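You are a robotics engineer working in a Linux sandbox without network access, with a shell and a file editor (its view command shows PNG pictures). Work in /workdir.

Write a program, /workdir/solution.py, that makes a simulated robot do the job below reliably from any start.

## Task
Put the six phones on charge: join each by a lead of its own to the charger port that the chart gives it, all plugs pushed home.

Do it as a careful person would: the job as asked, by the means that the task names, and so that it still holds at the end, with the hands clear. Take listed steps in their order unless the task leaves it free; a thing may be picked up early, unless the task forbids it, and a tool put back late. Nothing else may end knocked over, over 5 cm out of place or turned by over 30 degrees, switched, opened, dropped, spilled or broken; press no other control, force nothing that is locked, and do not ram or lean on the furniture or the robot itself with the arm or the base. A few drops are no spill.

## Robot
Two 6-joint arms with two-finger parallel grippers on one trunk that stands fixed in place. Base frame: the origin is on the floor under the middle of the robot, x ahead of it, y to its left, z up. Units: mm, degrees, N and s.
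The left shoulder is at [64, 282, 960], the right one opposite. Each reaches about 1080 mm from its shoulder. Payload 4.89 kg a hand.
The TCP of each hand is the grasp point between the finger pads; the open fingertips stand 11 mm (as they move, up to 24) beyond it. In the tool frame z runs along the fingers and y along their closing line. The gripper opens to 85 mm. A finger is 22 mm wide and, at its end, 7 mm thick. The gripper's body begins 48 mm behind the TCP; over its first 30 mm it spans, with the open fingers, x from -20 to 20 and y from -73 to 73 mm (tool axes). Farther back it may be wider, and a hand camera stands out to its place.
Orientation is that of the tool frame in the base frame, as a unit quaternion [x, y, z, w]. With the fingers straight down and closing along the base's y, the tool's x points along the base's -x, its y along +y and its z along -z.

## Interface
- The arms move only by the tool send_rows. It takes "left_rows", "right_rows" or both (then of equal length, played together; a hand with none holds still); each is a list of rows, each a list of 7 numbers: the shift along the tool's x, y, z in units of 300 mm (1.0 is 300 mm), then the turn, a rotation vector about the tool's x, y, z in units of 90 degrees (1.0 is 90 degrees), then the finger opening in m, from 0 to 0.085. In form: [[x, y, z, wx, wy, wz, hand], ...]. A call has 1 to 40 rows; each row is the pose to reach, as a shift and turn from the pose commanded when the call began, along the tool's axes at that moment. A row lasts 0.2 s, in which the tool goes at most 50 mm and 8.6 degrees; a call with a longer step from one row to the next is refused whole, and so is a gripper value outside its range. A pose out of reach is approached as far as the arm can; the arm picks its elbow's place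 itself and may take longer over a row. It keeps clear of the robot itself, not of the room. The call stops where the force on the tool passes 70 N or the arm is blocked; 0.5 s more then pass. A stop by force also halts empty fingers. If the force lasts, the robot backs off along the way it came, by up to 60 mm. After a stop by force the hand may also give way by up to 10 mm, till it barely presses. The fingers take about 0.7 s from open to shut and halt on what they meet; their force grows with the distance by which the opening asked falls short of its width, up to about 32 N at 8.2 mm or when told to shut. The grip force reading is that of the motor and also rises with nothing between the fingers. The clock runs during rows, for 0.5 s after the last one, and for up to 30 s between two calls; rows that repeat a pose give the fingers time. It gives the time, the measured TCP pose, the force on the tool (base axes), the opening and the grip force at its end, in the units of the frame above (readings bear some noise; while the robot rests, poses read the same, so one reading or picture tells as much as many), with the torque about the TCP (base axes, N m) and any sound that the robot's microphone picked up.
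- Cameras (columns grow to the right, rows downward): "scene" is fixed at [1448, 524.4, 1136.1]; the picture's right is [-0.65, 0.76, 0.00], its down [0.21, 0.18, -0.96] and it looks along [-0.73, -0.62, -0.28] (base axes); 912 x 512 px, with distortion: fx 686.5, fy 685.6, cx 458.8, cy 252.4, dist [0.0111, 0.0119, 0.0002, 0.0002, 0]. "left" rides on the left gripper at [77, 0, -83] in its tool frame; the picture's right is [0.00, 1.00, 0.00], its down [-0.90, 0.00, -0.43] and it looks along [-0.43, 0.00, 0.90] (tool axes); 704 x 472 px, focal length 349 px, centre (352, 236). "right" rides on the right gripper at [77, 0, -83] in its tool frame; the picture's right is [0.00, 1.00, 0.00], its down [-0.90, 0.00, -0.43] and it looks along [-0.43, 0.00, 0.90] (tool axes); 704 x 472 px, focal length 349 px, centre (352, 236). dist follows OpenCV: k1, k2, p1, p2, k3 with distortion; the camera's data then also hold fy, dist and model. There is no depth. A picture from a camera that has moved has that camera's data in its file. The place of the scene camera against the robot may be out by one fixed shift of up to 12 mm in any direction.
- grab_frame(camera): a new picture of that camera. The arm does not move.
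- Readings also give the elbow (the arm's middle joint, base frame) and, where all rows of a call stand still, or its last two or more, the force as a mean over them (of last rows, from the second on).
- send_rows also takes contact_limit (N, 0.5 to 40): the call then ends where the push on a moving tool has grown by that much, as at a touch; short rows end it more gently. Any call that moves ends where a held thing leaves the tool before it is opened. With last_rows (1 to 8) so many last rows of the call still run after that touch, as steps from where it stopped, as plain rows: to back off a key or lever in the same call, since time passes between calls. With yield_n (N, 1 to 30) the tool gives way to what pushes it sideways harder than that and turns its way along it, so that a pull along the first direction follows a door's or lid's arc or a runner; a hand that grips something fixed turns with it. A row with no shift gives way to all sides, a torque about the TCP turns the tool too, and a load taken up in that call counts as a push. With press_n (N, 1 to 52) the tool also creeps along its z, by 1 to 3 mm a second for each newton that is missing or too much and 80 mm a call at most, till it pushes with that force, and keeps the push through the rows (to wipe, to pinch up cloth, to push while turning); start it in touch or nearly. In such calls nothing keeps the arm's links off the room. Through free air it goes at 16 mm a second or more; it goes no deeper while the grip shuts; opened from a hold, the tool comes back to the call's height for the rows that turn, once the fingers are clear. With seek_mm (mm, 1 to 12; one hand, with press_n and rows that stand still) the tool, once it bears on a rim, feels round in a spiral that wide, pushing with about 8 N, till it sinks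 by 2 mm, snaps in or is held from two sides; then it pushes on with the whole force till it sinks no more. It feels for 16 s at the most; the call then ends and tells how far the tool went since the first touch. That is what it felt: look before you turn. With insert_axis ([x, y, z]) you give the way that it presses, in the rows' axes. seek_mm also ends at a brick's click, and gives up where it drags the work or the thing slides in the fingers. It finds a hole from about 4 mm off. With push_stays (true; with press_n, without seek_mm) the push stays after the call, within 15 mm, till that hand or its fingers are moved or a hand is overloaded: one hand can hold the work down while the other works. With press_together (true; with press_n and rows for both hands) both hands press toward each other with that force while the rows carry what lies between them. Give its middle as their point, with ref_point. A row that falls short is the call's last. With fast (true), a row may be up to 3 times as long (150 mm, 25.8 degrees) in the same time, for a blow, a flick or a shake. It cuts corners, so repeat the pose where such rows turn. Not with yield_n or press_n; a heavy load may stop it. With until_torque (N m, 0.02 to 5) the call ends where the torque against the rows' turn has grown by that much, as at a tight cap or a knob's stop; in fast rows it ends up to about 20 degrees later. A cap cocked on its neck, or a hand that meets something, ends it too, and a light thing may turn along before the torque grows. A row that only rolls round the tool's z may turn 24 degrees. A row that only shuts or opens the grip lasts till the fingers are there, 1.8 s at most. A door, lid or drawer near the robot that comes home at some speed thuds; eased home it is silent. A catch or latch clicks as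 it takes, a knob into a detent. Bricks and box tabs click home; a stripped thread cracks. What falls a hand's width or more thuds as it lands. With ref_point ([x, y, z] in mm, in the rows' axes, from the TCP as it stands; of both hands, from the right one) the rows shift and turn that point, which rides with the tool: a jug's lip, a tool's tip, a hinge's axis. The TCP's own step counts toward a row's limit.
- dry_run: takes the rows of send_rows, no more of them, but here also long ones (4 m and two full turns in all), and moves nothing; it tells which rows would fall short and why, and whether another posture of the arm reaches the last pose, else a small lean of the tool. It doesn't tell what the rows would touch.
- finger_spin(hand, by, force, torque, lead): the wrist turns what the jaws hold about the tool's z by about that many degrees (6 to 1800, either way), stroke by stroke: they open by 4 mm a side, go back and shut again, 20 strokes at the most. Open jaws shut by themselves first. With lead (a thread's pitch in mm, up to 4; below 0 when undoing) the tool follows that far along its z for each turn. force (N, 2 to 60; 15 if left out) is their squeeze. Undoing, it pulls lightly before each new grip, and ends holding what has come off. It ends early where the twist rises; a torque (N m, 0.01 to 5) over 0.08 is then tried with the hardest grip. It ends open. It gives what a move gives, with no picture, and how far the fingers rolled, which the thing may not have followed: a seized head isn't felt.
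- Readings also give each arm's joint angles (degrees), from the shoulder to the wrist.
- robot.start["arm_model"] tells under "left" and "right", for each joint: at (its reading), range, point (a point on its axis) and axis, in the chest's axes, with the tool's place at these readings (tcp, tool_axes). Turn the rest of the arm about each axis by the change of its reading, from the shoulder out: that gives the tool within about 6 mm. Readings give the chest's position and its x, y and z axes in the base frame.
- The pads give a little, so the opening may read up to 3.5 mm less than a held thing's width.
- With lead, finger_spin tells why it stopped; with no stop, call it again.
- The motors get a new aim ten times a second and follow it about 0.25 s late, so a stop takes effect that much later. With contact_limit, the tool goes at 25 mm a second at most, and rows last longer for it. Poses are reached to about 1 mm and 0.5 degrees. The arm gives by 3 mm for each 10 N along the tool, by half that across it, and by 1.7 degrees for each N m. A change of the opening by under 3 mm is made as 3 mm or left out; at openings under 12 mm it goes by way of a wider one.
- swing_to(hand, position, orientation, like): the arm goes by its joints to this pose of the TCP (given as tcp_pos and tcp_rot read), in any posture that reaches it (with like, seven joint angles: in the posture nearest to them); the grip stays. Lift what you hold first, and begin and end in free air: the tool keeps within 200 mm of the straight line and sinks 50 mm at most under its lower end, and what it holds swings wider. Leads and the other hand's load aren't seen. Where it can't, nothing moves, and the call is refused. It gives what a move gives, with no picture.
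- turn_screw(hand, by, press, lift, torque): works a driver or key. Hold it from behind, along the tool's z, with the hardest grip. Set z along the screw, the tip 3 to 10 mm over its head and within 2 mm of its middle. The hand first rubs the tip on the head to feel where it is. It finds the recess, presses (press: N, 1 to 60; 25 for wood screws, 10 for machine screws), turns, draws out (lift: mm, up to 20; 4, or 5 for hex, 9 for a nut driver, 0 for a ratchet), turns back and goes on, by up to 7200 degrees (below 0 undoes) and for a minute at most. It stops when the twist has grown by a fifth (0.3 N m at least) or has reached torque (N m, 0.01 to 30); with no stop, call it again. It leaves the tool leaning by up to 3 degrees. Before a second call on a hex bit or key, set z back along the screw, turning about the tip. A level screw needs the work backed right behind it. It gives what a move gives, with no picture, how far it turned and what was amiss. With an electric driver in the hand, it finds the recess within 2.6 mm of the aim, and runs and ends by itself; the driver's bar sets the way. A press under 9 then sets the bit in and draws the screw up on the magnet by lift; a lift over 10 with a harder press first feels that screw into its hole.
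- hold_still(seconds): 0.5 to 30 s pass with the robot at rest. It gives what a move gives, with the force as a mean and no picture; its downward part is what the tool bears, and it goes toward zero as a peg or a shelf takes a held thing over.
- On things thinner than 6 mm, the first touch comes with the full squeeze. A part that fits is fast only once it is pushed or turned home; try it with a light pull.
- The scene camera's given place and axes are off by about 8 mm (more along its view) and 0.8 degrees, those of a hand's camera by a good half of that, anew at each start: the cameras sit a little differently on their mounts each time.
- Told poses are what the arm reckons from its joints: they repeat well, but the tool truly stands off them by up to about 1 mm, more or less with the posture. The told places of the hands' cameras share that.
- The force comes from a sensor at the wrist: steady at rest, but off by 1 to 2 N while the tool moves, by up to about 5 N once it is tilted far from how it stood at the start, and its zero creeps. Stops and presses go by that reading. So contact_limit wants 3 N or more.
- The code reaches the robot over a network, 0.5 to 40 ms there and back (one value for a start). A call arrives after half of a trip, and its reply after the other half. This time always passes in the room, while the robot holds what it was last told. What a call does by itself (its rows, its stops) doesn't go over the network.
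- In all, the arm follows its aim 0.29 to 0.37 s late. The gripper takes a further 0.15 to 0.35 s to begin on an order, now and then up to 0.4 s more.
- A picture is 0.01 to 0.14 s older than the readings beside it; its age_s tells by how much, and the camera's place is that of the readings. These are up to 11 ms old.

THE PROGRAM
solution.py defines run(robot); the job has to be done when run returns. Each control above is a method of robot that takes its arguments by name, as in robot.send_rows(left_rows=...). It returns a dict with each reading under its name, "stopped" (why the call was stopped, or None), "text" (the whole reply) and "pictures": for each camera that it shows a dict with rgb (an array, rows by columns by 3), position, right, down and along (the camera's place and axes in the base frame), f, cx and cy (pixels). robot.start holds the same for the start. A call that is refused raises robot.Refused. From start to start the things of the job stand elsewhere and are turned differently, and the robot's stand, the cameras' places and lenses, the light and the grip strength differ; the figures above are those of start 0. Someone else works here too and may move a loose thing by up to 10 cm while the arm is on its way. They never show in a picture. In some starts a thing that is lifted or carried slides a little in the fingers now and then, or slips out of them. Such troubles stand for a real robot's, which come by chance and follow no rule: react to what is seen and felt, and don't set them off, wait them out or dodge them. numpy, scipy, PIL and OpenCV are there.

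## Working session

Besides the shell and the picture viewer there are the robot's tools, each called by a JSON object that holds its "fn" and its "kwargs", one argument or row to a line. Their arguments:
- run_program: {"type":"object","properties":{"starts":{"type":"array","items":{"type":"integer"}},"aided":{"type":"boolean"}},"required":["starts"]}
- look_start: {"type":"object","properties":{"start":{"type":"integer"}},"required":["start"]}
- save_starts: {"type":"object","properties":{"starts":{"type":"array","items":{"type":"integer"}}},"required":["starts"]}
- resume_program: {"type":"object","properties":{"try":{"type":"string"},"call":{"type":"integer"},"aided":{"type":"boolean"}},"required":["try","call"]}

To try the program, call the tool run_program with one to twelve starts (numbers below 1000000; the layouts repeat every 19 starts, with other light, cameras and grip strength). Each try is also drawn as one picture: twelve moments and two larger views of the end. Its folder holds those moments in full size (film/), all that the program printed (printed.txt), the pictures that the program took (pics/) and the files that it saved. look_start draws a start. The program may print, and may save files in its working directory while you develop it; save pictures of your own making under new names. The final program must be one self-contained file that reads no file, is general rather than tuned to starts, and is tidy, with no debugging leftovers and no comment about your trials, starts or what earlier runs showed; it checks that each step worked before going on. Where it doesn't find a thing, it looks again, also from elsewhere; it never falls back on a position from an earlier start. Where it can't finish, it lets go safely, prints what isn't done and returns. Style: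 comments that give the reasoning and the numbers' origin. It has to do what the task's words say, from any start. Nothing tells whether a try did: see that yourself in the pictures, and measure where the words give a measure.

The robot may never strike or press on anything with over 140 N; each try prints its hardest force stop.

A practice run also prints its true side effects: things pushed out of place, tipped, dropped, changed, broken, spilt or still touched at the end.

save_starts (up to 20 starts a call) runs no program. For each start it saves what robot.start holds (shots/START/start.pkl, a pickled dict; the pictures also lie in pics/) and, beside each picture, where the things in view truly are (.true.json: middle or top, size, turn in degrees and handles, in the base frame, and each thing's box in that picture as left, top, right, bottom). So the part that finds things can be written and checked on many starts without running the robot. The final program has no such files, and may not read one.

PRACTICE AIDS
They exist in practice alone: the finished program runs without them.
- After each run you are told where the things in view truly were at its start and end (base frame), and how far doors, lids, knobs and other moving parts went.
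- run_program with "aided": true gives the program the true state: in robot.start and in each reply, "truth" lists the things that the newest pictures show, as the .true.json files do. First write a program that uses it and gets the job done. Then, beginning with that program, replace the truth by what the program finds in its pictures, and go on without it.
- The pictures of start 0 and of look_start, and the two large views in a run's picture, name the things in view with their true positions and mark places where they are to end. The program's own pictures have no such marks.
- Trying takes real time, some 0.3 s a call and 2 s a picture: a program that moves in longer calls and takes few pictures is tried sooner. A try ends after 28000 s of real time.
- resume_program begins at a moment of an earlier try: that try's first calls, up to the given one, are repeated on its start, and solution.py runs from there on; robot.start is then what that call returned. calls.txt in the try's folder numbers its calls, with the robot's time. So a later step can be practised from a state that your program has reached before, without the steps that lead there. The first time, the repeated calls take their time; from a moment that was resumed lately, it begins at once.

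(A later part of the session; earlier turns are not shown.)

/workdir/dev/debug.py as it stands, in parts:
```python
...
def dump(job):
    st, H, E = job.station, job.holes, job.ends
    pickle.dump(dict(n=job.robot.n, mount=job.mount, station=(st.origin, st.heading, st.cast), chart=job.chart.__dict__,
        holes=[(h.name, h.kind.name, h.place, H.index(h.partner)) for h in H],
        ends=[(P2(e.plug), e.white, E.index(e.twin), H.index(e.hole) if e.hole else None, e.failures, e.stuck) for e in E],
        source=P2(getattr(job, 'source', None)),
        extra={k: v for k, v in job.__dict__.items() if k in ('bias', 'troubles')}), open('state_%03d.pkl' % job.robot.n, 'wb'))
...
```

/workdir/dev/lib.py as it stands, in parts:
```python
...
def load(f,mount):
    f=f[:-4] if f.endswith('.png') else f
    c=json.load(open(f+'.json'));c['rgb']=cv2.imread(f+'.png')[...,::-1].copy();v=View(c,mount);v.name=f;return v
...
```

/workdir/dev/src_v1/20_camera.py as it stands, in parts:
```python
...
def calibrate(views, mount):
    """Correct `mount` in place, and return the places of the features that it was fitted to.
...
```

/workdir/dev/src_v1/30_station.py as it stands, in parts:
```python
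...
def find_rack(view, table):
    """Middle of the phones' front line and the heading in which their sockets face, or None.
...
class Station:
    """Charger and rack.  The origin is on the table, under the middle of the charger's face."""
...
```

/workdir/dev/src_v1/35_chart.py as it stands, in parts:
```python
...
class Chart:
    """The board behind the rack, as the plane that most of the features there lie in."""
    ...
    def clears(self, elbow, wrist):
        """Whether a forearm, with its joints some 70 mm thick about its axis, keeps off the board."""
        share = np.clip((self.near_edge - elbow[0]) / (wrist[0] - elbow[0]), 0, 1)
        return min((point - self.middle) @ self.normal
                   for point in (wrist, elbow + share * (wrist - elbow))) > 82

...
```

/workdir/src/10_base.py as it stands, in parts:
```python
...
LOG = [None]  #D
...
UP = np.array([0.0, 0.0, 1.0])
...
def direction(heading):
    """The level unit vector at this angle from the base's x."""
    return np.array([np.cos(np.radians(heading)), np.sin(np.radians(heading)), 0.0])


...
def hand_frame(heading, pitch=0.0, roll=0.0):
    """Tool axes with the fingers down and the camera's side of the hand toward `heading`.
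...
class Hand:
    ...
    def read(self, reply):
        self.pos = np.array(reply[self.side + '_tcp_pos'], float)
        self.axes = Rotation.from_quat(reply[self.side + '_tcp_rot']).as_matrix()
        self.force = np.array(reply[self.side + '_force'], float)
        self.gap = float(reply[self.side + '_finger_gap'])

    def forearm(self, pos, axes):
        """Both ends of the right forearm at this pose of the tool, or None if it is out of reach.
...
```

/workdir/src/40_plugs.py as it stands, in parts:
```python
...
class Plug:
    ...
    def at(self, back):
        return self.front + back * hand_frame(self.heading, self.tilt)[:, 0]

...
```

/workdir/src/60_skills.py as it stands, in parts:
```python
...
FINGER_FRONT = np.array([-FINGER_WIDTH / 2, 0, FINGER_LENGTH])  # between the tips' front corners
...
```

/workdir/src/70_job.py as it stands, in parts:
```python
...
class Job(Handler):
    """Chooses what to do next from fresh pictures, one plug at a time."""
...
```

```bash
cd /workdir && cat src/35_chart.py src/40_plugs.py src/50_survey.py
```

```text
# ---------------------------------------------------------------------------------- the chart

class Chart:
    """The board behind the rack, as the plane that most of the features there lie in."""

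    SWATCH, ROW_PITCHES = (66.0, 28.0), (36.0, 48.0)  # its fields as measured, some 42 mm apart

    def __init__(self, features, station):
        across, ahead, height = station.local(features).T
        behind = -ahead - CHARGER_AHEAD - PHONE_LENGTH
        points = features[(abs(across) < 400) & (behind > 15) & (behind < 400) & (height > PHONE_TOP)]
        if len(points) < 15:
            raise Trouble('no chart is seen behind the rack')
        trios = points[np.random.default_rng(0).integers(len(points), size=(400, 3))]
        normals = np.cross(trios[:, 1] - trios[:, 0], trios[:, 2] - trios[:, 0])
        normals /= np.linalg.norm(normals, axis=1, keepdims=True) + 1e-9
        fitting = abs(((points - trios[:, :1]) * normals[:, None]).sum(2)) < 3.0
        facing = abs(normals @ station.ahead) > 0.7
        points = points[fitting[np.argmax(fitting.sum(1) * facing)]]
        self.middle = points.mean(0)
        normal = np.linalg.svd(points - self.middle, full_matrices=False)[2][2]
        self.normal = normal * np.sign(normal @ station.ahead)
        self.across = np.cross(self.normal, UP) / np.linalg.norm(np.cross(self.normal, UP))
        self.down = np.cross(self.normal, self.across)
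        self.near_edge = points[:, 0].min() - 30.0  # the margin of the paper has no features
        log('chart', len(points), self.middle, self.normal * 100, points.min(0), points.max(0))  #D

    def clears(self, elbow, wrist):
        """Whether a forearm, with its joints some 70 mm thick about its axis, keeps off the board."""
        share = np.clip((self.near_edge - elbow[0]) / (wrist[0] - elbow[0]), 0, 1)
        return min((point - self.middle) @ self.normal
                   for point in (wrist, elbow + share * (wrist - elbow))) > 82

    def read(self, view, phones):
        """For each row from the top the phone whose colour it shows, and the paper's colour.

        `phones` holds the phones' colours.  None is returned unless this picture shows six even
        fields, one under the other, of which each is clearly like one of the phones.
        """
        step = 2.0
        span = np.arange(-300, 300, step)
        places = grid(self.middle, self.across, self.down, span, span)
        rgb = view.sample(places)
        seen = view.sample(places, view.clear_of_open_fingers()) > 250
        near = rgb[seen & (np.linalg.norm(places - self.middle, axis=2) < 80)]
        if len(near) < 200:
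            return None
        paper = np.median(near[near.min(1) > np.median(near.min(1))], 0)
        hue = (tints(rgb) - tints(paper))[..., 1:]
        coloured = (np.clip(np.linalg.norm(hue, axis=2) / 0.3, 0, 1) * seen).astype(np.float32)
        width, height = (int(length / step) for length in self.SWATCH)
        columns = []
        for pitch in np.arange(*self.ROW_PITCHES):
            tops = 3 + (np.arange(6) * pitch / step).round().astype(int)
            comb = np.zeros((tops[-1] + height + 3, width + 8), np.float32)
            for top in tops:
                comb[top:top + height, 4:-4] = 1
            comb = np.where(comb > 0, 1 / comb.sum(), -1 / (comb == 0).sum()).astype(np.float32)
            scores = cv2.matchTemplate(coloured, comb, cv2.TM_CCORR)
            peaks = np.argwhere((scores == cv2.dilate(scores, np.ones((15, 15)))) & (scores > 0.3))
            columns += [(scores[row, column], [
                np.s_[row + top + 3:row + top + height - 3, column + 9:column + width - 1]
                for top in tops]) for row, column in peaks]
        phone_hues = (tints(phones) - tints(paper))[:, 1:]
        bright = rgb.max(2)
        for _, boxes in sorted(columns, key=lambda column: -column[0]):
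            if all(seen[box].mean() > 0.9 and bright[box].std() < 0.15 * bright[box].mean()
                   for box in boxes):
                hues = np.array([np.median(hue[box], (0, 1)) for box in boxes])
                unlike = np.linalg.norm(hues[:, None] - phone_hues[None], axis=2)
                order = unlike.argmin(1)
                log('chart rows', _, (boxes[5][0].start - boxes[0][0].start) * 0.4, order, unlike[range(6), order] * 10, np.sort(unlike, 1)[:, 1] * 10, paper)  #D
                if len(set(order)) == 6:
                    return order, paper
        return None


def phone_colours(view, station):
    """The colours of the phones' backs, from the robot's side of the rack outward."""
    return np.array([np.median(view.sample(grid(
        station.at((slot - 2.5) * PHONE_PITCH, -CHARGER_AHEAD, PHONE_TOP), station.across,
        -station.ahead, np.arange(-20, 21, 2), np.arange(15, 70, 2))), (0, 1)) for slot in range(6)])


def first_port_is_nearest(view, station):
    """Whether the numbers on the charger's top rise away from the robot.  Half way up, a 1 is
    only a stem, with less than half the ink of a 6."""
    inks = []
    for slot in (0, 5):
        label = view.sample(grid(station.at((slot - 2.5) * PORT_PITCH, 0, CHARGER_TOP), station.across,
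                                 -station.ahead, np.arange(-16, 16, 0.5), np.arange(11, 20, 0.5)))
        inks.append((label.mean(2) < 0.6 * np.percentile(label.mean(2), 80)).mean())
    log('inks', np.array(inks) * 100)  #D
    return inks[0] < inks[1]

# ---------------------------------------------------------------------------------- the leads

class Kind:
    """The shape of a plug, measured in close pictures; the widths agree with the grip's reading."""

    def __init__(self, name, width, height, length, tip_width, tip_length):
        self.name, self.width, self.height, self.length = name, width, height, length
        self.tip_width, self.tip_length = tip_width, tip_length


WIDE, SMALL = Kind('wide', 16.0, 8.0, 24.0, 12.0, 9.0), Kind('small', 12.0, 7.0, 22.0, 8.3, 6.5)
SLEEVE_LENGTH, SLEEVE_WIDTH, CABLE_WIDTH, CABLE_LENGTH = 10.0, 5.5, 3.6, 355.0


class Plug:
    """A plug on the table.  `front` is the middle of its body's front face, where the metal tip
    begins; `heading` points from there back to its cable, which may prop that end up by `tilt`."""

    def __init__(self, kind, front, heading, white, score, tilt=0.0):
        self.kind, self.front, self.heading, self.tilt = kind, front, heading, tilt
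        self.white, self.score = white, score

    def at(self, back):
        return self.front + back * hand_frame(self.heading, self.tilt)[:, 0]

    @property
    def middle(self):
        return self.at(self.kind.length / 2)

    @property
    def cable_end(self):
        return self.at(self.kind.length + SLEEVE_LENGTH)

    def spine(self):
        """Points along its axis from the tip to the sleeve's end, and its half width at each."""
        kind = self.kind
        backs = np.arange(-kind.tip_length, kind.length + SLEEVE_LENGTH + 1, 3.0)
        widths = np.select([backs < 0, backs < kind.length + 1], [kind.tip_width, kind.width], SLEEVE_WIDTH)
        return self.at(backs[:, None]), widths / 2

    def moved(self, shift, turn):
        """The same plug lying flat, shifted and turned about its middle."""
        heading = (self.heading + turn) % 360
        front = self.middle + shift - self.kind.length / 2 * direction(heading)
        return Plug(self.kind, front, heading, self.white, self.score)
    def __repr__(self): return '%s%s(%.0f,%.0f,%.0f q%.2f%s)' % (self.kind.name[0], 'bw'[int(self.white)], *self.front[:2], self.heading, self.score, ' z%.1f t%.1f' % (self.front[2], self.tilt) if self.tilt else '')  #D


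def outline(kind, step, slant=(0.0, 0.0)):
    """A filter that answers 1 to this plug's outline and 0 to any even ground.

    Rows run from the tip back along the cable.  Seen from aside, a plug shows its flanks too and
    looks wider and longer by its height times `slant` (less a little for its rounded edges).
    Also returned: the row of the body's front face.
    """
    fine = 0.25
    across, back = np.meshgrid(np.arange(-16, 16 + fine, fine), np.arange(-16, 46 + fine, fine))
    wider, longer = 0.4 * kind.height * np.abs(slant)
    shape = ((abs(across) < kind.width / 2 + wider) & (back > -longer)
             & (back < kind.length + longer))
    shape |= ((abs(across) < kind.tip_width / 2 + wider / 2) & (back > -kind.tip_length - longer / 2)
              & (back < 1))
    shape |= (abs(across) < SLEEVE_WIDTH / 2) & (back > 1) & (back < kind.length + SLEEVE_LENGTH)
    shape |= (abs(across) < CABLE_WIDTH / 2) & (back > 1)
    inward = cv2.distanceTransform(shape.astype(np.uint8), cv2.DIST_L2, 3) * fine
    outward = cv2.distanceTransform((~shape).astype(np.uint8), cv2.DIST_L2, 3) * fine
    # The outline tells most, so the body's core counts for less; the cable soon bends away.
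    fade = np.clip((kind.length + 19 - back) / 9, 0, 1)
    inside = shape * np.where(inward < 2.5, 1.0, 0.5) * fade
    outside = (~shape & (outward < 3.0)) * fade
    weights = (inside / inside.sum() - outside / outside.sum()).astype(np.float32)
    every = int(round(step / fine))
    weights = cv2.blur(weights, (every | 1, every | 1))[::every, ::every] * every ** 2
    return weights - weights.mean(), int(round(16 / step))


class Tabletop:
    """What one picture shows of the table in front of the station, as maps at 0.5 mm a cell."""

    STEP = 0.5

    def __init__(self, view, station):
        self.view, self.station = view, station
        self.height = station.table + 4.0  # half way up a plug
        self.origin = station.at(-330, -30, 4.0)
        places = grid(self.origin, station.across, station.ahead, np.arange(0, 720, self.STEP),
                      np.arange(0, 350, self.STEP))
        rgb = view.sample(places)
        self.seen = ((view.sample(places, view.clear_of_open_fingers()) > 250)
                     & ~station.hides(view.pos, places[::4, ::4]).repeat(4, 0).repeat(4, 1))
        # White, black and metal all lack the wood's yellow, so the share of it that is missing
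        # in a cell tells how much of the cell is covered, however blurred the picture is.
        yellow = rgb[..., 0] - rgb[..., 2] * station.cast
        bright = rgb.mean(2) + 1
        tint = tints(rgb[::4, ::4])
        wood = wood_tint(tint[self.seen[::4, ::4]])
        bare = (np.hypot(*np.moveaxis(tint[..., 1:] - wood[1:], -1, 0)) < 0.12) & self.seen[::4, ::4]
        bare = cv2.erode(bare.astype(np.uint8), np.ones((3, 3), np.uint8)).astype(np.float32)

        def of_bare_wood(values):
            """The values as the wood close by has them, in whatever shade lies there."""
            blurred = [cv2.GaussianBlur(layer, (0, 0), 3) + 0.01 * cv2.GaussianBlur(layer, (0, 0), 15)
                       for layer in (values[::4, ::4] * bare, bare)]
            usual = np.median(values[::4, ::4][bare > 0]) if bare.any() else 1.0
            return cv2.resize((blurred[0] + 1e-5 * usual) / (blurred[1] + 1e-5), values.shape[::-1])

        self.cover = np.clip(1.25 * (0.9 - yellow / np.maximum(of_bare_wood(yellow), 3)), 0, 1)
        self.cover[~self.seen] = 0.4
        self.shade = np.log(bright / of_bare_wood(bright))
        # The table's top is the hull of the wood; the dark floor beyond it is no plug.
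        self.on_table = np.zeros(self.seen.shape, np.uint8)
        solid = cv2.findNonZero(cv2.erode(bare, np.ones((3, 3), np.uint8)).astype(np.uint8))
        if solid is not None:
            cv2.fillConvexPoly(self.on_table, cv2.convexHull(solid) * 4, 1)
            self.on_table = cv2.dilate(self.on_table, np.ones((17, 17), np.uint8))

    def cells(self, points):
        offset = np.asarray(points) - self.origin
        return np.stack([offset @ self.station.across, offset @ self.station.ahead], -1) / self.STEP

    def read(self, layer, points):
        """A map's values at a grid of places."""
        return cv2.remap(layer.astype(np.float32, copy=False), self.cells(points).astype(np.float32),
                         None, cv2.INTER_LINEAR, borderMode=cv2.BORDER_REPLICATE)

    def as_seen(self, point):
        """Where a thing that is not on the table appears in the maps."""
        sight = point - self.view.pos
        return self.view.pos + sight * (self.height - self.view.pos[2]) / sight[2]

    def fit(self, middle, heading, kind, turns):
        """The best fit of a plug of this kind within 7 mm and these turns of a rough pose."""
        sight = middle - self.view.pos
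        fits = []
        weights, front_row = outline(kind, self.STEP, [sight @ direction(heading + turn) / sight[2]
                                                       for turn in (-90, 0)])
        columns = (np.arange(weights.shape[1] + 28) - weights.shape[1] // 2 - 14) * self.STEP
        rows = (np.arange(weights.shape[0] + 28) - front_row - 14) * self.STEP - kind.length / 2
        for turn in turns:
            places = grid(middle, direction(heading + turn - 90), direction(heading + turn),
                          columns, rows)
            scores = cv2.matchTemplate(self.read(self.cover, places), weights, cv2.TM_CCORR)
            _, score, _, (column, row) = cv2.minMaxLoc(scores)
            fits.append((score, *places[row + front_row, column + weights.shape[1] // 2], turn))
        # The mean over the fits that are nearly as good as the best is finer than their steps.
        fits = np.array(fits)
        score = fits[:, 0].max()
        *front, turn = np.average(fits[:, 1:], 0, np.maximum(fits[:, 0] - score + 0.015, 0))
        front, heading = np.array(front), (heading + turn) % 360
        # A black body may shine, so its round sleeve and cable are asked as well.
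        spine = grid(front, direction(heading - 90), direction(heading), [-1, 0, 1],
                     np.arange(2, kind.length + 18))
        return Plug(kind, front, heading, np.median(self.read(self.shade, spine)) > -0.1, score)

    def plug_near(self, middle, heading, kinds=(WIDE, SMALL)):
        rough = max((self.fit(middle, heading, kind, range(-12, 13, 6)) for kind in kinds),
                    key=lambda plug: plug.score)
        return self.fit(rough.middle, rough.heading, rough.kind, range(-5, 6))

    def plugs(self):
        """All that looks like a loose plug, the surest first."""
        cover = cv2.resize(self.cover, None, fx=0.5, fy=0.5, interpolation=cv2.INTER_AREA)
        weights, front_row = outline(Kind('either', 14.5, 7.5, 23.0, 10.0, 8.0), 1.0)
        headings, answers = np.arange(0, 360, 15), []
        for heading in headings:
            turn = cv2.getRotationMatrix2D((weights.shape[1] // 2, front_row + 11.5),
                                           float(self.station.heading - heading), 1.0)
            turn[:, 2] += 36 - np.array([weights.shape[1] // 2, front_row + 11.5])
            answers.append(cv2.filter2D(cover, -1, cv2.warpAffine(weights, turn, (73, 73))))
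        best, which = np.max(answers, 0), np.argmax(answers, 0)
        best[~(self.seen & (self.on_table > 0))[::2, ::2]] = 0
        peaks = np.argwhere((best == cv2.dilate(best, np.ones((9, 9), np.uint8))) & (best > 0.27))
        found = []
        for row, column in sorted(peaks, key=lambda peak: -best[tuple(peak)])[:30]:
            middle = self.origin + column * self.station.across + row * self.station.ahead
            if all(np.linalg.norm(middle - plug.middle) > 11 or plug.score < 0.6 for plug in found):
                found += [self.plug_near(middle, headings[which[row, column]] + flip)
                          for flip in (0, 180)]
        kept = []
        for plug in sorted(found, key=lambda plug: -plug.score):
            spine = np.array([plug.at(back) for back in (0, 11, 22)])
            if plug.score > 0.35 and all(
                    np.linalg.norm(spine - other.at(back), axis=1).min() > 9
                    for other in kept for back in (-4, 4, 12, 20, 28)):
                kept.append(plug)
        return kept


    def links(self, start, heading, white, plugs):
        """For each plug, how well a cable of this colour is seen to run to it from `start`.

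        Many paths are grown at once, 4 mm a step, and those are kept that stay on such a cable
        and bend least.  The answer is near 1 for an unbroken cable and 0 where no path arrives.
        """
        tone = np.clip((self.shade + 0.1) / 0.2 if white else -self.shade / 0.3, 0, 1)
        cable = cv2.GaussianBlur(self.cover * (0.4 + 0.6 * tone), (0, 0), 1.2)
        cable[~self.seen | (self.on_table == 0)] = 0.55  # a cable may or may not be there
        turns = np.array([0, -5, 5, -11, 11, -19, 19, -28, 28])  # at most a radius of 8 mm
        ends = np.array([plug.cable_end for plug in plugs]).reshape(-1, 3)
        arrivals = np.array([plug.heading + 180 for plug in plugs])
        places = start + np.array([-2, 0, 2])[:, None] * direction(heading - 90)
        headings, bends, costs = np.full(3, float(heading)), np.zeros(3), np.zeros(3)
        best = np.zeros(len(plugs))
        for count in range(1, int(1.25 * CABLE_LENGTH / 4)):
            costs = (costs[:, None] + (turns / 45) ** 2 + ((turns - bends[:, None]) / 30) ** 2).ravel()
            bends, headings = np.tile(turns, len(bends)), (headings[:, None] + turns).ravel()
            angles = np.radians(headings)
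            places = places.repeat(len(turns), 0) + 4 * np.column_stack(
                [np.cos(angles), np.sin(angles), 0 * angles])
            costs += 1 - self.read(cable, places[None])[0]
            order = np.argsort(costs)
            states = np.column_stack([places[order, :2] / 2, headings[order] / 10]).round()
            kept = order[np.sort(np.unique(states @ [1e6, 1e3, 1], return_index=True)[1])[:600]]
            places, headings, bends, costs = places[kept], headings[kept], bends[kept], costs[kept]
            if count > 0.8 * CABLE_LENGTH / 4:
                there = ((np.linalg.norm(places[:, None, :2] - ends[:, :2], axis=2) < 5)
                         & (abs(wrapped(headings[:, None] - arrivals)) < 35))
                best = np.maximum(best, (there * (1 - costs[:, None] / count)).max(0))
        return best


def in_space(plug, eye, other, other_eye):
    """A plug's true height and tilt, from how it appears on the table to two eyes.

    To each eye, the plug's axis lies in one plane with its image; the two planes cross in it.
    """
    normal, other_normal = (np.cross(seen.front - at, direction(seen.heading))
                            for seen, at in ((plug, eye), (other, other_eye)))
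    axis = np.cross(normal, other_normal)
    axis *= np.sign(axis @ direction(plug.heading)) / np.linalg.norm(axis)
    sight = plug.front - eye
    front = eye + sight * ((other_eye - eye) @ other_normal) / (sight @ other_normal)
    return Plug(plug.kind, front, np.degrees(np.arctan2(axis[1], axis[0])) % 360, plug.white,
                min(plug.score, other.score), np.degrees(np.arcsin(axis[2])))


# --------------------------------------------------------------------------------- the survey

class Hole:
    """A port or a phone's socket: the middle of its opening, and the kind of plug that it takes."""

    def __init__(self, name, kind, place):
        self.name, self.kind, self.place = name, kind, place
        self.partner = None  # the hole that the chart joins it to
        self.end = None  # the end of a lead that sits in it
        self.misses = 0  # how often a plug has not gone in since the hole was measured


class Surveyor:
    """Looks at the workplace with the right hand's camera, and keeps what it has measured."""

    def __init__(self, robot):
        self.robot, self.hand = robot, Hand(robot, 'right')
        self.mount = np.zeros(6)
        self.station = self.chart = None
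        self.holes = []

    def look_from(self, pos, heading, pitch=0.0, roll=0.0):
        # The rows at rest let the fingers open and the arm stand still before the picture.
        dwell = 1 if self.hand.opening > 80 else 3
        self.hand.move(leg(pos, self.hand.leaned(pos, heading, pitch, roll), 85, dwell=dwell))
        return self.picture()

    def picture(self):
        reply = self.robot.grab_frame(camera='right')
        self.truth = reply.get('truth') or []  #D
        log('  picture', self.robot.n)  #D
        return View(reply['pictures']['right'], self.mount)

    def look_around(self, stands):
        """Pictures from stands given as across, ahead, height, turn, pitch and roll."""
        return [self.look_from(self.station.at(*stand[:3]), self.station.heading + stand[3], *stand[4:])
                for stand in stands]

    def find_station(self):
        """Find the rack from above, 350 mm over the table, and return that picture."""
        # The left hand makes room.  The right one turns close to the trunk, away from the board.
        Hand(self.robot, 'left').move(leg([520, 460, 1100]))
        self.hand.move(leg([min(self.hand.pos[0], 540), self.hand.pos[1], 1100]),
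                       leg([560, -130, 1100], hand_frame(135)))
        for x, y in ((780, -130), (760, -30), (700, 100)):
            view = self.look_from(np.array([x, y, 1090.0]), 90, -10)
            if self.place_station(view):
                return view
        raise Trouble('the rack with the phones is not to be seen')

    def place_station(self, view):
        rack = find_rack(view, USUAL_TABLE)
        if rack:
            middle, heading = rack
            self.station = Station(middle + CHARGER_AHEAD * direction(heading) - PHONE_TOP * UP, heading)
        return bool(rack)

    def measure_ports(self, views):
        """Set the station by the row of its six ports."""
        station = self.station
        offsets = (np.arange(6) - 2.5) * PORT_PITCH
        guesses = [station.at(offset, 0, PORT_HEIGHT) for offset in offsets]
        found = [find_hole(good_views(views, guess, station.heading), guess, station.heading,
                           PORT_SIZE, (6, 7, 5)) for guess in guesses]
        log('ports', [(station.local(place), round(contrast, 2)) for place, contrast in found])  #D
        clear = np.array([contrast > 0.35 for _, contrast in found])
        if clear.sum() < 4:
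            raise Trouble("the charger's ports are not clearly seen")
        places = np.array([place for place, _ in found])[clear]
        run, middle = np.polyfit(offsets[clear], places, 1)
        self.station = Station(middle - PORT_HEIGHT * UP, np.degrees(np.arctan2(run[1], run[0])) + 90)
        log('station', self.station.origin, self.station.heading)  #D

    def measure_socket(self, views, guess):
        """The phones lie loose, so each socket is sought by itself, at the shelf's height."""
        station = self.station
        place, contrast = find_hole(good_views(views, guess, station.heading), guess, station.heading,
                                    SOCKET_SIZE, (12, 6, 0))
        log('socket', station.local(place), round(contrast, 2))  #D
        return place if contrast > 0.2 else None

    def measure_again(self, socket):
        """A phone may have been nudged since the survey."""
        across = self.station.local(socket.place)[0]
        views = self.look_around([(min(across, 115) + aside, -10, 135, 0, -35, 0) for aside in (-70, 0)])
        place = self.measure_socket(views, socket.place + AXIS_DROP * UP)
        if place is not None:
            socket.place[:2] = place[:2]

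    def feel_height(self):
        """Touch the charger's top between two numbers: the hand's own reckoning of heights is up
        to 1 mm off, and the fingers have to stop just short of the table."""
        station, hand = self.station, self.hand
        top = station.at(0, -18, CHARGER_TOP + FINGER_LENGTH)
        hand.move(leg(top + 60 * UP, hand_frame(station.heading), 0, dwell=2), leg(top + 5 * UP, dwell=2))
        if hand.travel(leg(top - 5 * UP, step=1.5), contact_limit=4):
            raise Trouble("the charger's top is not where it was seen")
        log('felt', hand.pos[2] - top[2])  #D
        station.origin[2] += hand.pos[2] - top[2]
        hand.move(leg(top + 60 * UP))

    def read_chart(self, views, phones):
        """The phones' places in the rack in the order of the chart's rows."""
        for stand in ((20, 0, 240, 0, -45, 0), (90, 0, 240, 0, -45, 0), (-60, 0, 240, 0, -45, 0), None):
            for view in views:
                reading = self.chart.read(view, phones)
                if reading:
                    order, paper = reading
                    self.station.cast = paper[0] / paper[2]
                    return order
            views = self.look_around([stand] if stand else [])
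        raise Trouble('the chart cannot be read')

    def survey(self):
        """Measure the station's holes, and pair them as the chart says."""
        above = self.find_station()
        # The hand is turned about each of its axes for the calibration; the lower stands face
        # the openings, and two of the others the chart.
        views = [above] + self.look_around([
            (70, 0, 210, 45, 0, 15), (50, 0, 230, 5, -45, 0), (-70, 0, 230, 20, -45, 0),
            (-100, 20, 200, -40, 0, -15), (-120, -10, 122, 0, -35, 0), (0, -10, 122, 0, -35, 0),
            (115, -10, 125, 0, -35, 0)])
        features = calibrate(views, self.mount)
        self.place_station(above)
        self.measure_ports(views)
        station = self.station
        self.chart = Chart(features, station)
        phones = phone_colours(above, station)
        sockets = []
        for slot in range(6):
            guess = station.at((slot - 2.5) * PHONE_PITCH, -CHARGER_AHEAD, SOCKET_HEIGHT)
            place = self.measure_socket(views, guess)
            sockets.append(Hole('phone %d in the rack' % (slot + 1), SMALL, guess if place is None else place))
        order = self.read_chart(views[2:4], phones)
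        self.feel_height()
        for socket in sockets:
            socket.place[2] = station.table + SOCKET_HEIGHT - AXIS_DROP
        slots = range(6) if first_port_is_nearest(above, station) else range(5, -1, -1)
        ports = [Hole('port %d' % (row + 1), WIDE, station.at((slot - 2.5) * PORT_PITCH, 0, PORT_HEIGHT - AXIS_DROP))
                 for row, slot in enumerate(slots)]
        # The chart lists the ports from 1 to 6, top down.
        for port, slot in zip(ports, order):
            port.partner, sockets[slot].partner = sockets[slot], port
        self.holes = ports + sockets
```

```bash
cd /workdir && ls runs | tail -30; cat dev/s.py dev/p.py dev/lib.py dev/build.sh; nproc; free -g
```

```text
007_start0
008_start0
009_start0
010_start0
011_start0
012_start0
012_start1
012_start2
012_start3
012_start4
012_start5
012_start6
012_start7
013_start0
013_start1
013_start4
013_start5
014_start5
015_start0
016_start0
017_start0
017_start4
018_start0
019_start0
020_start0
021_start0
022_start0
022_start1
022_start3
022_start4
"""short log view: s.py RUN [from-state [to-state]]"""
import sys,re
a=sys.argv; lo=int(a[2]) if len(a)>2 else 0; hi=int(a[3]) if len(a)>3 else 1e9
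n=0; out=''
for l in open('/workdir/runs/%s/log.txt'%a[1]):
    w=l.split()
    if l.startswith('-- state'): n=int(w[2]); out+='\nS%d'%n if lo<=n<=hi else ''; continue
    if not n or not lo<=n<=hi or not w: continue
    if re.match(r'    [rl] ',l):
        if 'heard' in l and 'snap' not in l: out+=' HEARD'+l[l.index('heard')+5:].strip()
        if 'stopped' in l and 'force on the tool changed' not in l: out+=' STOP:'+l[l.index('stopped'):].strip()[-45:]
        continue
    if w[0]=='overview':
        m=re.findall(r"\('\?', (\w\w\([^)]*\))",l); out+=(' HIDDEN '+' '.join(m)) if m else ''; continue
    if w[0] in('adopt','hold','pressed','truth') or w[0].startswith('['): continue
    if w[0]=='picture': out+='[%s]'%w[1]
    elif w[0]=='=====': out+=' %s %s>%s'%(w[1],w[2],''.join(w[4:6]))
    elif w[0]=='close': out+=' %s %s'%(w[2].strip(')'),' '.join(w[7:]).strip(')'))
    elif w[0]=='take': out+=' take'+','.join(w[-3:])
    elif w[0]=='entry': out+=' e'+w[1]
    elif w[0]=='insert': out+=' ins'
    elif w[0]=='try': out+=' t'+w[4]
    elif w[0]=='rock': out+=' r'+w[4]
    elif w[0]=='in': out+=re.sub(r' +',' ',l[l.index('hand')+4:l.rindex('[')]).rstrip()
    elif w[0]=='SEATED': out+=' OK'+re.sub(r' +',' ',l[l.index('('):l.index(' F ')]).replace('(0, 0)','').replace(' off','')
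    elif w[0]=='shift': out+=' shift %s>%s'%(w[1],w[4][2:])
    elif w[0]=='at': out+=' @%s %s'%(w[1][3:],w[2].strip(')'))
    elif w[0]=='slide': out+=' sl'+','.join(w[-3:])
    else: out+=' '+' '.join(w)
print(out)
"""montage by call number: p.py RUN n n .. [RUN n ..] [-c -s --crop -g]"""
import sys,glob,re,argparse; sys.path.insert(0,'/workdir/dev')
def pic(run,call):
    run='/workdir/runs/'+run
    grabs=[int(l.split()[1]) for l in open(run+'/log.txt') if l.startswith('  picture')]
    files=sorted(glob.glob(run+'/pics/*_right.png'),key=lambda f:int(f.split('/')[-1].split('_')[0]))
    return files[len(files)-len(grabs)+grabs.index(call)]
if __name__=='__main__':
    from mont import mont
    a=argparse.ArgumentParser();a.add_argument('items',nargs='+');a.add_argument('-c',type=int,default=3);a.add_argument('-s',type=float,default=.6);a.add_argument('--crop',type=int,nargs=4);a.add_argument('-g',type=float,default=1);a=a.parse_args()
    files=[]
    for i in a.items:
        if i.isdigit(): files.append(pic(run,int(i)))
        elif i.endswith('.png'): files.append(i)
        else: run=i
    mont(files,'/workdir/tmp/m.png',a.c,a.s,a.crop,a.g)
import glob,json,os,sys
exec(''.join(open(f).read() for f in sorted(glob.glob('/workdir/src/*.py'))))
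def load(f,mount):
    f=f[:-4] if f.endswith('.png') else f
    c=json.load(open(f+'.json'));c['rgb']=cv2.imread(f+'.png')[...,::-1].copy();v=View(c,mount);v.name=f;return v
def save(name,rgb): cv2.imwrite('/workdir/tmp/'+name,np.clip(rgb,0,255).astype('u1')[...,::-1] if rgb.ndim==3 else np.clip(rgb,0,255).astype('u1'))
cd /workdir
if [ "$1" = final ]; then cat src/*.py | grep -v '#D$' > solution.py; else cat src/*.py dev/debug.py $1 > solution.py; fi
python -m py_compile solution.py
2
               total        used        free      shared  buff/cache   available
Mem:               3           0           3           0           0           3
Swap:              0           0           0
```

```bash
cd /workdir && ls runs/022_start3 runs/022_start3/film | head -60; python dev/s.py 022_start3 | cut -c1-260
```

```text
runs/022_start3:
calls.txt
film
film.png
log.txt
pics
printed.txt
solution.py
state_021.pkl
state_041.pkl
state_073.pkl
state_082.pkl
state_102.pkl
state_150.pkl
state_168.pkl
state_177.pkl
state_225.pkl
state_277.pkl
state_329.pkl
state_349.pkl
state_369.pkl
state_417.pkl

runs/022_start3/film:
00_0s.png
01_28s.png
02_67s.png
03_97s.png
04_123s.png
05_175s.png
06_218s.png
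07_311s.png
08_384s.png
09_474s.png
10_650s.png
11_709s.png

S21[23] wb(637,39,114 q0.71)>port6[25][27] q0.73 z745.5 t-4.0 take0,0,0 e-22 ins[36] t3.1 OK [ 0.4 -0.5 0.2]
S41[43] sb(588,15,51 q0.69)>phone2[45][47] q0.73 z742.9 t0.8 take0,0,0 e16 ins[56] t2.2 t2.2 t0.8 t0.8 t2.3 OK(0, -1) [ 0.5 -0.8 -0.5]
S73[75] ww(700,-16,96 q0.69)>port5 shift sb(736,-37,99>(736,-18,99[77] @736,-37,99 q0.76 sl0,0,0 e16
S82[84] ww(700,-16,96 q0.69)>port5[86][88] q0.71 z745.1 t-2.4 take0,0,0 e-16 ins[97] t3.3 OK [ 0.4 -1.1 -0.3]
S102[104] sw(658,-23,76 q0.59)>phone1[106][108] q0.67 z743.9 t0.5 take0,0,0 e-22 ins[117] t1.4 t1.6 t0.0 t-0.0 t1.6 t0.2 t0.3 t1.1 t0.2[143] TROUBLE the plug does not go into phone 1 in the rack put down sw(659,-24,78 q0.67)
S150[152] sw(642,-20,66 q0.57)>phone1[154][156] socket [-195.5 -48.3 70. ] 0.41[158][160] q0.58 z754.2 t2.8 take0,0,0 e16 TROUBLE the fingers closed to 0.0 mm on the small plug
S168[170] sw(620,-7,54 q0.61)>phone1 shift sw(620,-7,54>(625,8,65[172] @621,-8,57 q0.64 sl0,0,0 e28
S177[179] sw(620,2,54 q0.61)>phone1[181][183] q0.62 z743.8 t-0.1 take0,0,0 e16 ins[192] t0.5 t0.5 t-0.7 t-0.8 t1.0 t-0.6 t-0.5 t-0.6 t-0.5[218] TROUBLE the plug does not go into phone 1 in the rack put down sw(621,3,55 q0.62)
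S225[227] sw(620,4,54 q0.69)>phone1[229][231] socket [-195.2 -48.5 70. ] 0.46[233][235] q0.73 z744.0 t-0.4 take0,0,0 e16 ins[244] t-2.0 t-1.4 t-0.1 t-0.4 t1.2 t-0.1 t-0.1 t-0.1 t-0.0[270] TROUBLE the plug does not go into phone 1 in the rack put down sw(620,3,
S277[279] sw(619,4,55 q0.73)>phone1[281][283] socket [-194.7 -48.5 70. ] 0.42[285][287] q0.73 z744.0 t0.4 take0,0,0 e16 ins[296] t1.2 t0.7 t0.5 t0.0 t1.2 t0.2 t0.3 t1.4 t0.8[322] TROUBLE the plug does not go into phone 1 in the rack put down sw(620,3,56 q0.73)
S329[331] HIDDEN sb(733,-22,80 q0.70) wb(774,-31,93 q0.71)>port4[333][335] q0.75 z745.2 t-3.0 take0,0,0 e-22 ins[344] t4.4 OK [ 0. -0.9 -0.2]
S349[351] HIDDEN sb(733,-22,80 q0.70) ww(846,-7,89 q0.68)>port3[353][355] q0.70 z745.8 t-2.3 take0,0,0 e22 ins[364] t3.7 OK [ 0.1 -1.2 -0.1]
S369[371] HIDDEN sb(733,-22,80 q0.70) sb(733,-22,80 q0.70)>phone4[373][375] q0.56 z746.0 t-5.8 take0,0,0 e16 ins[384] t0.1 t-0.6 t-0.7 t0.8 t1.0 t-0.5 t-0.3 t0.4 t-0.3[410] TROUBLE the plug does not go into phone 4 in the rack put down sb(733,-25,88 q0.56)
S417[419] sb(730,-29,88 q0.52)>phone4[421][423] socket [ 38.8 -48.5 70. ] 0.59[425][427] q0.58 z742.3 t6.2 take0,0,0 e16 ins[436] t-2.4[438] TROUBLE the plug does not go into phone 4 in the rack[440]
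```

View /workdir/runs/022_start3/film.png

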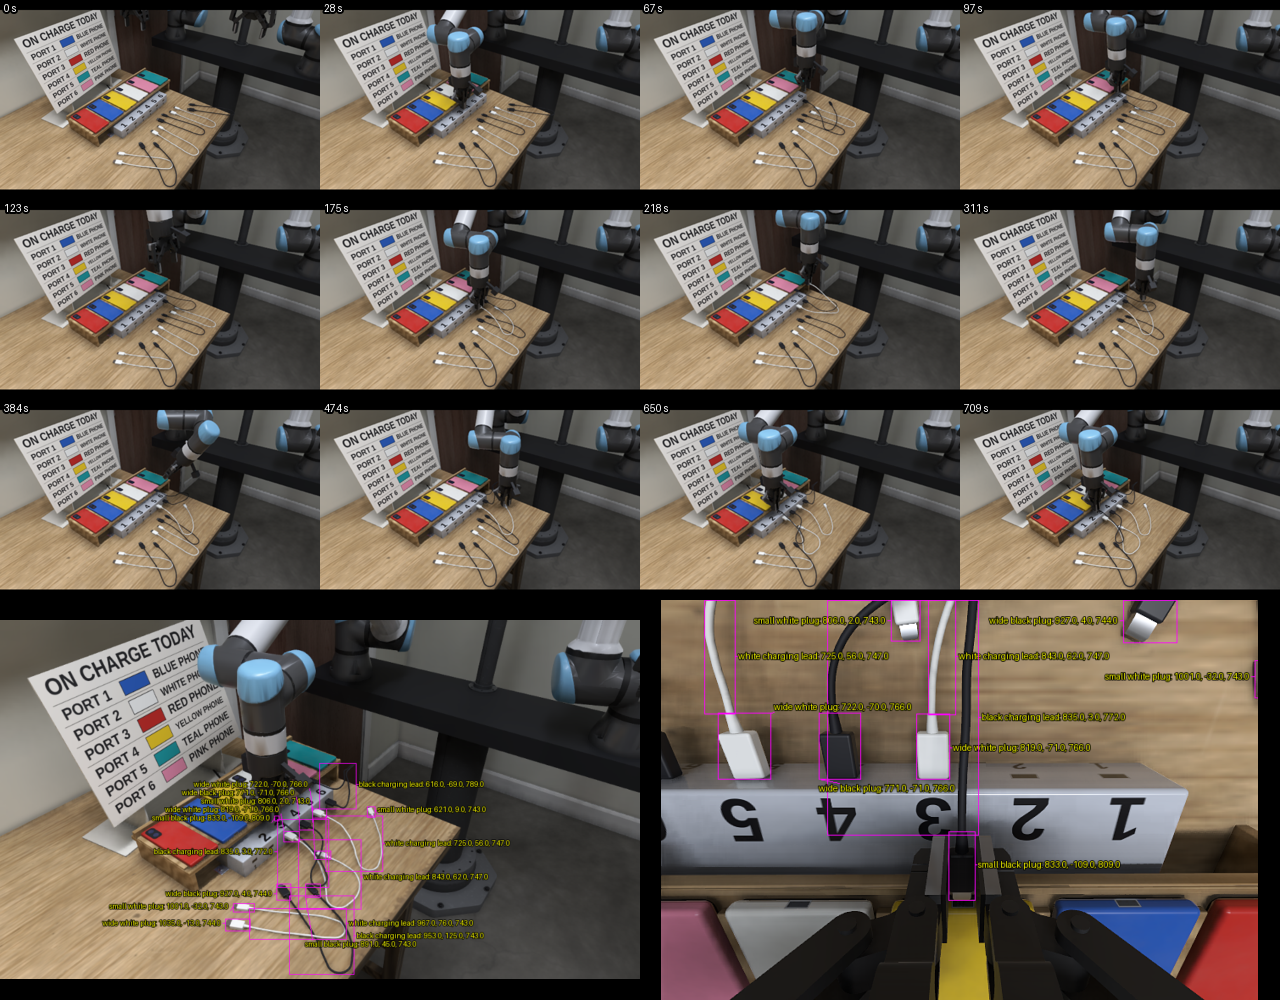

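```bash
cd /workdir && python dev/p.py 022_start3 23 43 75 104 117 152 -c 3 -s 0.75
```

```text
(no output)
```

View /workdir/tmp/m.png

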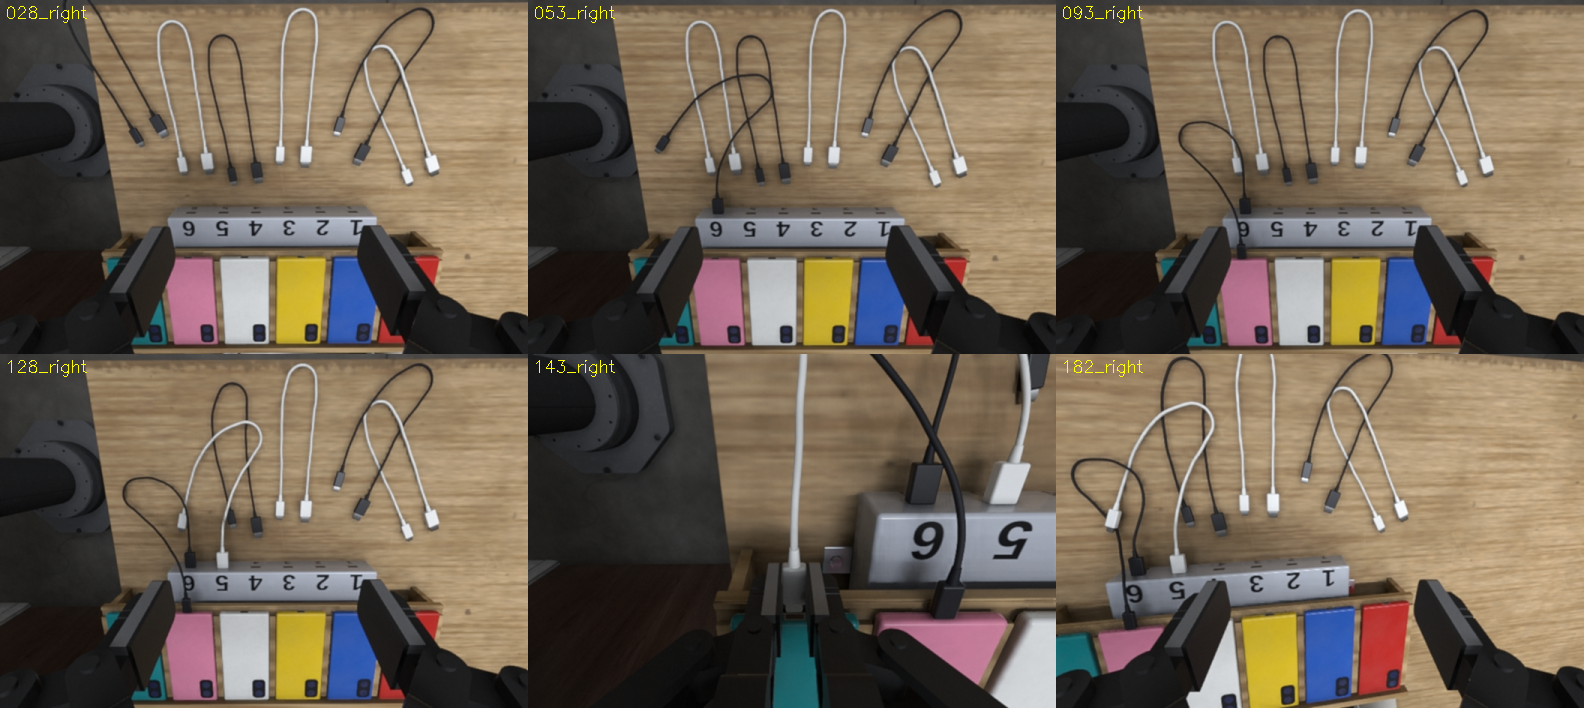

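```bash
cd /workdir && python - <<'E'
import json,glob
for s in range(19):
    things={}
    for f in glob.glob(f'shots/{s}/pics/*.true.json'):
        d=json.load(open(f))
        L=d if isinstance(d,list) else d.get('things',d)
        for t in L:
            if 'plug' in t['name']:
                c=t.get('centre') or t.get('middle'); things[(t['name'],round(c[0]),round(c[1]))]=((t['yaw']-90)%360,c[2])
    print(s,len(things),' '.join('%s%s(%d,%d,%d)'%(k[0][0],k[0].split()[1][0],k[1],k[2],v[0]) for k,v in sorted(things.items(),key=lambda kv:kv[0][1])[-5:]))
E
cat dev/stations.py | head -30; python -c "
import pickle;d=pickle.load(open('/workdir/runs/022_start0/state_021.pkl','rb'));print(d['chart'],d['station'])"
```

```text
0 10 ww(851,-33,96) sb(888,-30,86) wb(933,-40,96) sw(985,-38,114) ww(1016,-26,110)
1 10 ww(854,-34,71) sb(944,-81,89) wb(981,-89,80) sw(982,-22,106) ww(1025,-8,108)
2 10 ww(862,-85,83) sb(882,-33,127) wb(912,-10,127) sw(980,-60,83) ww(1017,-64,83)
3 10 ww(845,1,88) sb(891,45,77) wb(927,4,68) sw(1001,-32,117) ww(1035,-13,115)
4 10 ww(847,-119,99) sb(877,-67,57) wb(909,-88,57) sw(1021,-185,94) ww(1059,-183,94)
5 10 ww(863,-20,77) sb(903,-31,114) sw(920,44,86) wb(937,-16,114) ww(958,41,86)
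6 10 ww(836,-39,85) sb(908,-78,86) sw(918,13,91) wb(946,-81,86) ww(956,13,91)
7 10 ww(866,-15,87) sb(902,-1,95) wb(940,2,95) sw(958,72,64) ww(992,55,64)
8 10 ww(836,6,64) sb(900,8,118) wb(934,25,115) sw(976,-44,83) ww(1014,-49,83)
9 10 sb(836,18,99) ww(844,-30,92) wb(874,24,99) sw(1011,-53,88) ww(1049,-54,88)
10 10 ww(845,0,94) sb(890,-43,105) wb(927,-34,105) sw(977,-24,92) ww(1015,-23,92)
11 10 ww(848,-40,74) sb(900,-2,102) wb(937,5,103) sw(978,0,83) ww(1016,-5,83)
12 10 ww(830,21,99) sb(890,-15,105) wb(924,-3,115) sw(975,13,120) ww(1008,32,120)
13 10 sb(839,29,78) ww(851,-36,79) wb(876,21,78) sw(974,-57,78) ww(1012,-65,78)
14 10 ww(844,-34,90) sb(884,-7,92) wb(922,-5,92) sw(972,11,77) ww(1009,2,77)
15 10 sb(872,23,104) ww(874,-37,87) wb(908,33,107) sw(974,41,104) ww(1011,50,104)
16 10 ww(869,9,92) sb(909,-34,85) wb(947,-37,85) sw(981,-24,94) ww(1018,-21,94)
17 10 wb(874,17,89) sw(888,-36,80) ww(926,-42,80) sw(963,31,62) ww(996,13,62)
18 10 ww(832,19,86) sb(878,34,110) wb(911,51,107) sw(997,-53,90) ww(1036,-53,90)
import pickle,json,numpy as np,cv2,sys
sys.path.insert(0,'dev')
out={}
for i in range(19):
    s=pickle.load(open(f'shots/{i}/start.pkl','rb'));c=s['pictures']['scene']
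    # orthophoto at z=812
    xs=np.arange(400,1250,1.0);ys=np.arange(-500,200,1.0)
    X,Y=np.meshgrid(xs,ys);P=np.stack([X,Y,np.full_like(X,811)],-1)-c['position']
    z=P@c['along'];u=(P@c['right'])/z;v=(P@c['down'])/z
    r2=u*u+v*v;d=c.get('dist',np.zeros(5));k=1+d[0]*r2+d[1]*r2*r2
    o=cv2.remap(c['rgb'],(u*k*c['f']+c['cx']).astype('f4'),(v*k*c.get('fy',c['f'])+c['cy']).astype('f4'),1)
    h=cv2.cvtColor(o,cv2.COLOR_RGB2HSV)
    res={}
    for n,m in dict(red=((h[...,0]<6)|(h[...,0]>174))&(h[...,1]>170)&(h[...,2]>100),teal=(abs(h[...,0].astype(int)-89)<10)&(h[...,1]>130)&(h[...,2]>60)).items():
        N,lab,st,ce=cv2.connectedComponentsWithStats(m.astype('u1'))
        ks=[k for k in range(1,N) if st[k,4]>4000]
        k=max(ks,key=lambda k:ce[k][1]);res[n]=ce[k]+[400,-500]
    d=res['red']-res['teal'];yaw=np.degrees(np.arctan2(d[1],d[0]));u=d/np.linalg.norm(d);n=np.array([-u[1],u[0]])
    red=res['red']+n*70;teal=res['teal']+n*70
    pl=[t for t in json.load(open(f'shots/{i}/pics/000_scene.true.json'))['things'] if 'plug' in t['name']]
    far=max(pl,key=lambda t:np.hypot(t['centre'][0]-60,t['centre'][1]+420))
    dr=lambda p:np.hypot(p[0]-60,p[1]+420);dl=lambda p:np.hypot(p[0]-60,p[1]-420)
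    tcp=red+n*18
    print(i,'red',red.round(),'len %.0f yaw %.1f'%(np.linalg.norm(d),yaw),'dR %.0f dL %.0f'%(dr(tcp),dl(tcp)),'perp R %.0f L %.0f'%((tcp-[60,-420])@u,(tcp-[60,420])@u),'| far plug',far['centre'],far['yaw'],'dR %.0f dL %.0f'%(dr(far['centre']),dl(far['centre'])))
    out[i]=dict(red=red,yaw=yaw,plugs=pl)
pickle.dump(out,open('tmp/stations.pkl','wb'))
{'middle': array([ 819.17073717, -396.39681252,  916.91172796]), 'normal': array([0.06980151, 0.96341127, 0.25877883]), 'across': array([ 0.99738561, -0.07226303,  0.        ]), 'down': array([ 0.01870014,  0.25810228, -0.9659366 ]), 'near_edge': np.float64(643.6021548194508)} (array([794.57389086, -77.55980632, 740.        ]), np.float64(90.05121027640939), np.float32(1.0928242))
```

```bash
cd /workdir && cp -r src dev/src_v2 && cat dev/t_chart.py && ls runs/012_start0 && cat > dev/t_top.py <<'E'
exec(open('/workdir/dev/lib.py').read())
import pickle
LOG[0]=open('/dev/null','w')
start=pickle.load(open('/workdir/shots/0/start.pkl','rb'))
class R: pass
r=R(); r.start=start
charts={}
for s in range(8):
    d='/workdir/runs/012_start%d/'%s
    T=pickle.load(open(d+'truth.pkl','rb')); mount=np.zeros(6)
    files=sorted(glob.glob(d+'pics/*_right.png'))
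    files=[f for f in files if not f.endswith('000_right.png')][:7]
    views=[load(f,mount) for f in files]
    feats=calibrate(views,mount)
    print(s,T.keys() if isinstance(T,dict) else type(T))
    st=Station([795,{0:-77.5}.get(s,-77.5),740],90)
    rack=find_rack(views[0],740); st=Station(rack[0]+48*direction(rack[1])-75*UP,rack[1])
    c=Chart(feats,st); charts[s]=(st.origin,st.heading,c.__dict__); print(s,st.origin,c.middle,c.normal*100,c.near_edge)
pickle.dump(charts,open('/workdir/tmp/charts.pkl','wb'))
E
python dev/t_top.py
```

```text
exec(open('dev/lib.py').read())
LOG[0]=sys.stdout
import builtins
_log=log
def log(*a):
    if a[0]=='chart rows': _log(*a)
for r in [f'012_start{s}' for s in range(8)]+['017_start4','017_start0']:
    m=np.zeros(6);vs=[load(f,m) for f in sorted(glob.glob(f'runs/{r}/pics/*_right.png'))[1:]]
    P=calibrate(vs[:8],m);c,h=find_rack(vs[0],740);c[2]=740;st=Station(c+direction(h)*48,h)
    ch=Chart(P,st);ph=phone_colours(vs[0],st)
    print(r,[(ch.read(v,ph) or [None])[0] for v in (vs[2],)],first_port_is_nearest(vs[0],st))
calls.txt
film
film.png
log.txt
pics
printed.txt
solution.py
truth.pkl
0 <class 'list'>
0 [795.6 -76.3 740. ] [ 822.  -385.3  877.2] [ 6.5 96.4 25.8] 661.1997639595805
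1 <class 'list'>
1 [ 795.7 -123.7  740. ] [ 785.8 -423.9  880.6] [13.3 95.6 26.1] 625.371617294637
2 <class 'list'>
2 [ 795.9 -123.2  740. ] [ 781.  -394.   890.5] [-11.6  95.9  26. ] 626.5906568229749
3 <class 'list'>
3 [795.4 -76.1 740. ] [ 795.2 -377.4  879.5] [-15.6  95.4  25.8] 630.4182714391656
4 <class 'list'>
4 [ 796.1 -172.1  740. ] [ 787.  -503.6  883.1] [-20.4  94.3  26.3] 606.5443123286389
5 <class 'list'>
5 [794.6 -74.3 740. ] [ 754.  -331.1  885.8] [-4.5 96.3 26.7] 583.6709298014832
6 <class 'list'>
6 [ 795.9 -123.   740. ] [ 774.8 -383.7  879. ] [-8.5 96.2 25.9] 621.0056409324845
7 <class 'list'>
7 [793.6 -75.7 740. ] [ 758.  -365.4  883.8] [-7.7 96.4 25.3] 644.0939478583218
```

```bash
cd /workdir && cat > dev/t_top2.py <<'E'
exec(open('/workdir/dev/lib.py').read())
import pickle
LOG[0]=open('/dev/null','w')
start=pickle.load(open('/workdir/shots/0/start.pkl','rb'))
class R: pass
r=R(); r.start=start
charts=pickle.load(open('/workdir/tmp/charts.pkl','rb'))
def job_for(s):
    j=Job(r); o,h,c=charts[s]; j.station=Station(o,h); j.chart=Chart.__new__(Chart); j.chart.__dict__=c; return j
if __name__=='__main__':
  for s in range(8):
    j=job_for(s); st=j.station
    out='%d '%s
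    for hd in (90,70,50):
        out+=' | h%d'%hd
        for a in (-60,0,60,120):
            ok=[]
            for p in range(-15,46,5):
                ax=hand_frame(hd,p); pos=st.at(a,-14,44+1.5)-ax@FINGER_FRONT
                f=j.hand.forearm(pos,ax)
                if f is not None and j.chart.clears(*f): ok.append(p)
            out+=' %s'%(('%d..%d'%(ok[0],ok[-1])) if ok else '-')
    print(out)
E
python dev/t_top2.py
```

```text
0  | h90 -15..20 -15..20 -15..20 5..20 | h70 -15..20 -15..20 -10..20 5..20 | h50 -15..20 -15..25 -10..25 5..25
1  | h90 -15..15 -15..20 -15..20 -5..15 | h70 -15..15 -15..20 -15..20 0..20 | h50 -15..20 -15..20 -10..20 0..20
2  | h90 -15..20 -15..15 -15..15 -5..15 | h70 -15..20 -15..20 -15..15 0..15 | h50 -15..25 -15..20 -10..20 0..15
3  | h90 -15..25 -15..25 -15..20 5..20 | h70 -15..30 -15..25 -10..25 5..20 | h50 -15..35 -15..30 -10..30 5..25
4  | h90 -15..40 -15..35 -15..35 -15..30 | h70 -15..45 -15..40 -15..35 -5..35 | h50 -15..45 -15..45 -15..45 0..40
5  | h90 -15..10 -15..10 -15..10 - | h70 -15..10 -15..10 -10..10 - | h50 -15..15 -15..15 -10..10 -
6  | h90 -15..15 -15..15 -15..15 -5..10 | h70 -15..15 -15..15 -15..15 0..15 | h50 -15..20 -15..20 -10..15 0..15
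7  | h90 -15..20 -15..20 -15..20 5..15 | h70 -15..20 -15..20 -10..20 5..20 | h50 -15..25 -15..25 -10..20 5..20
```

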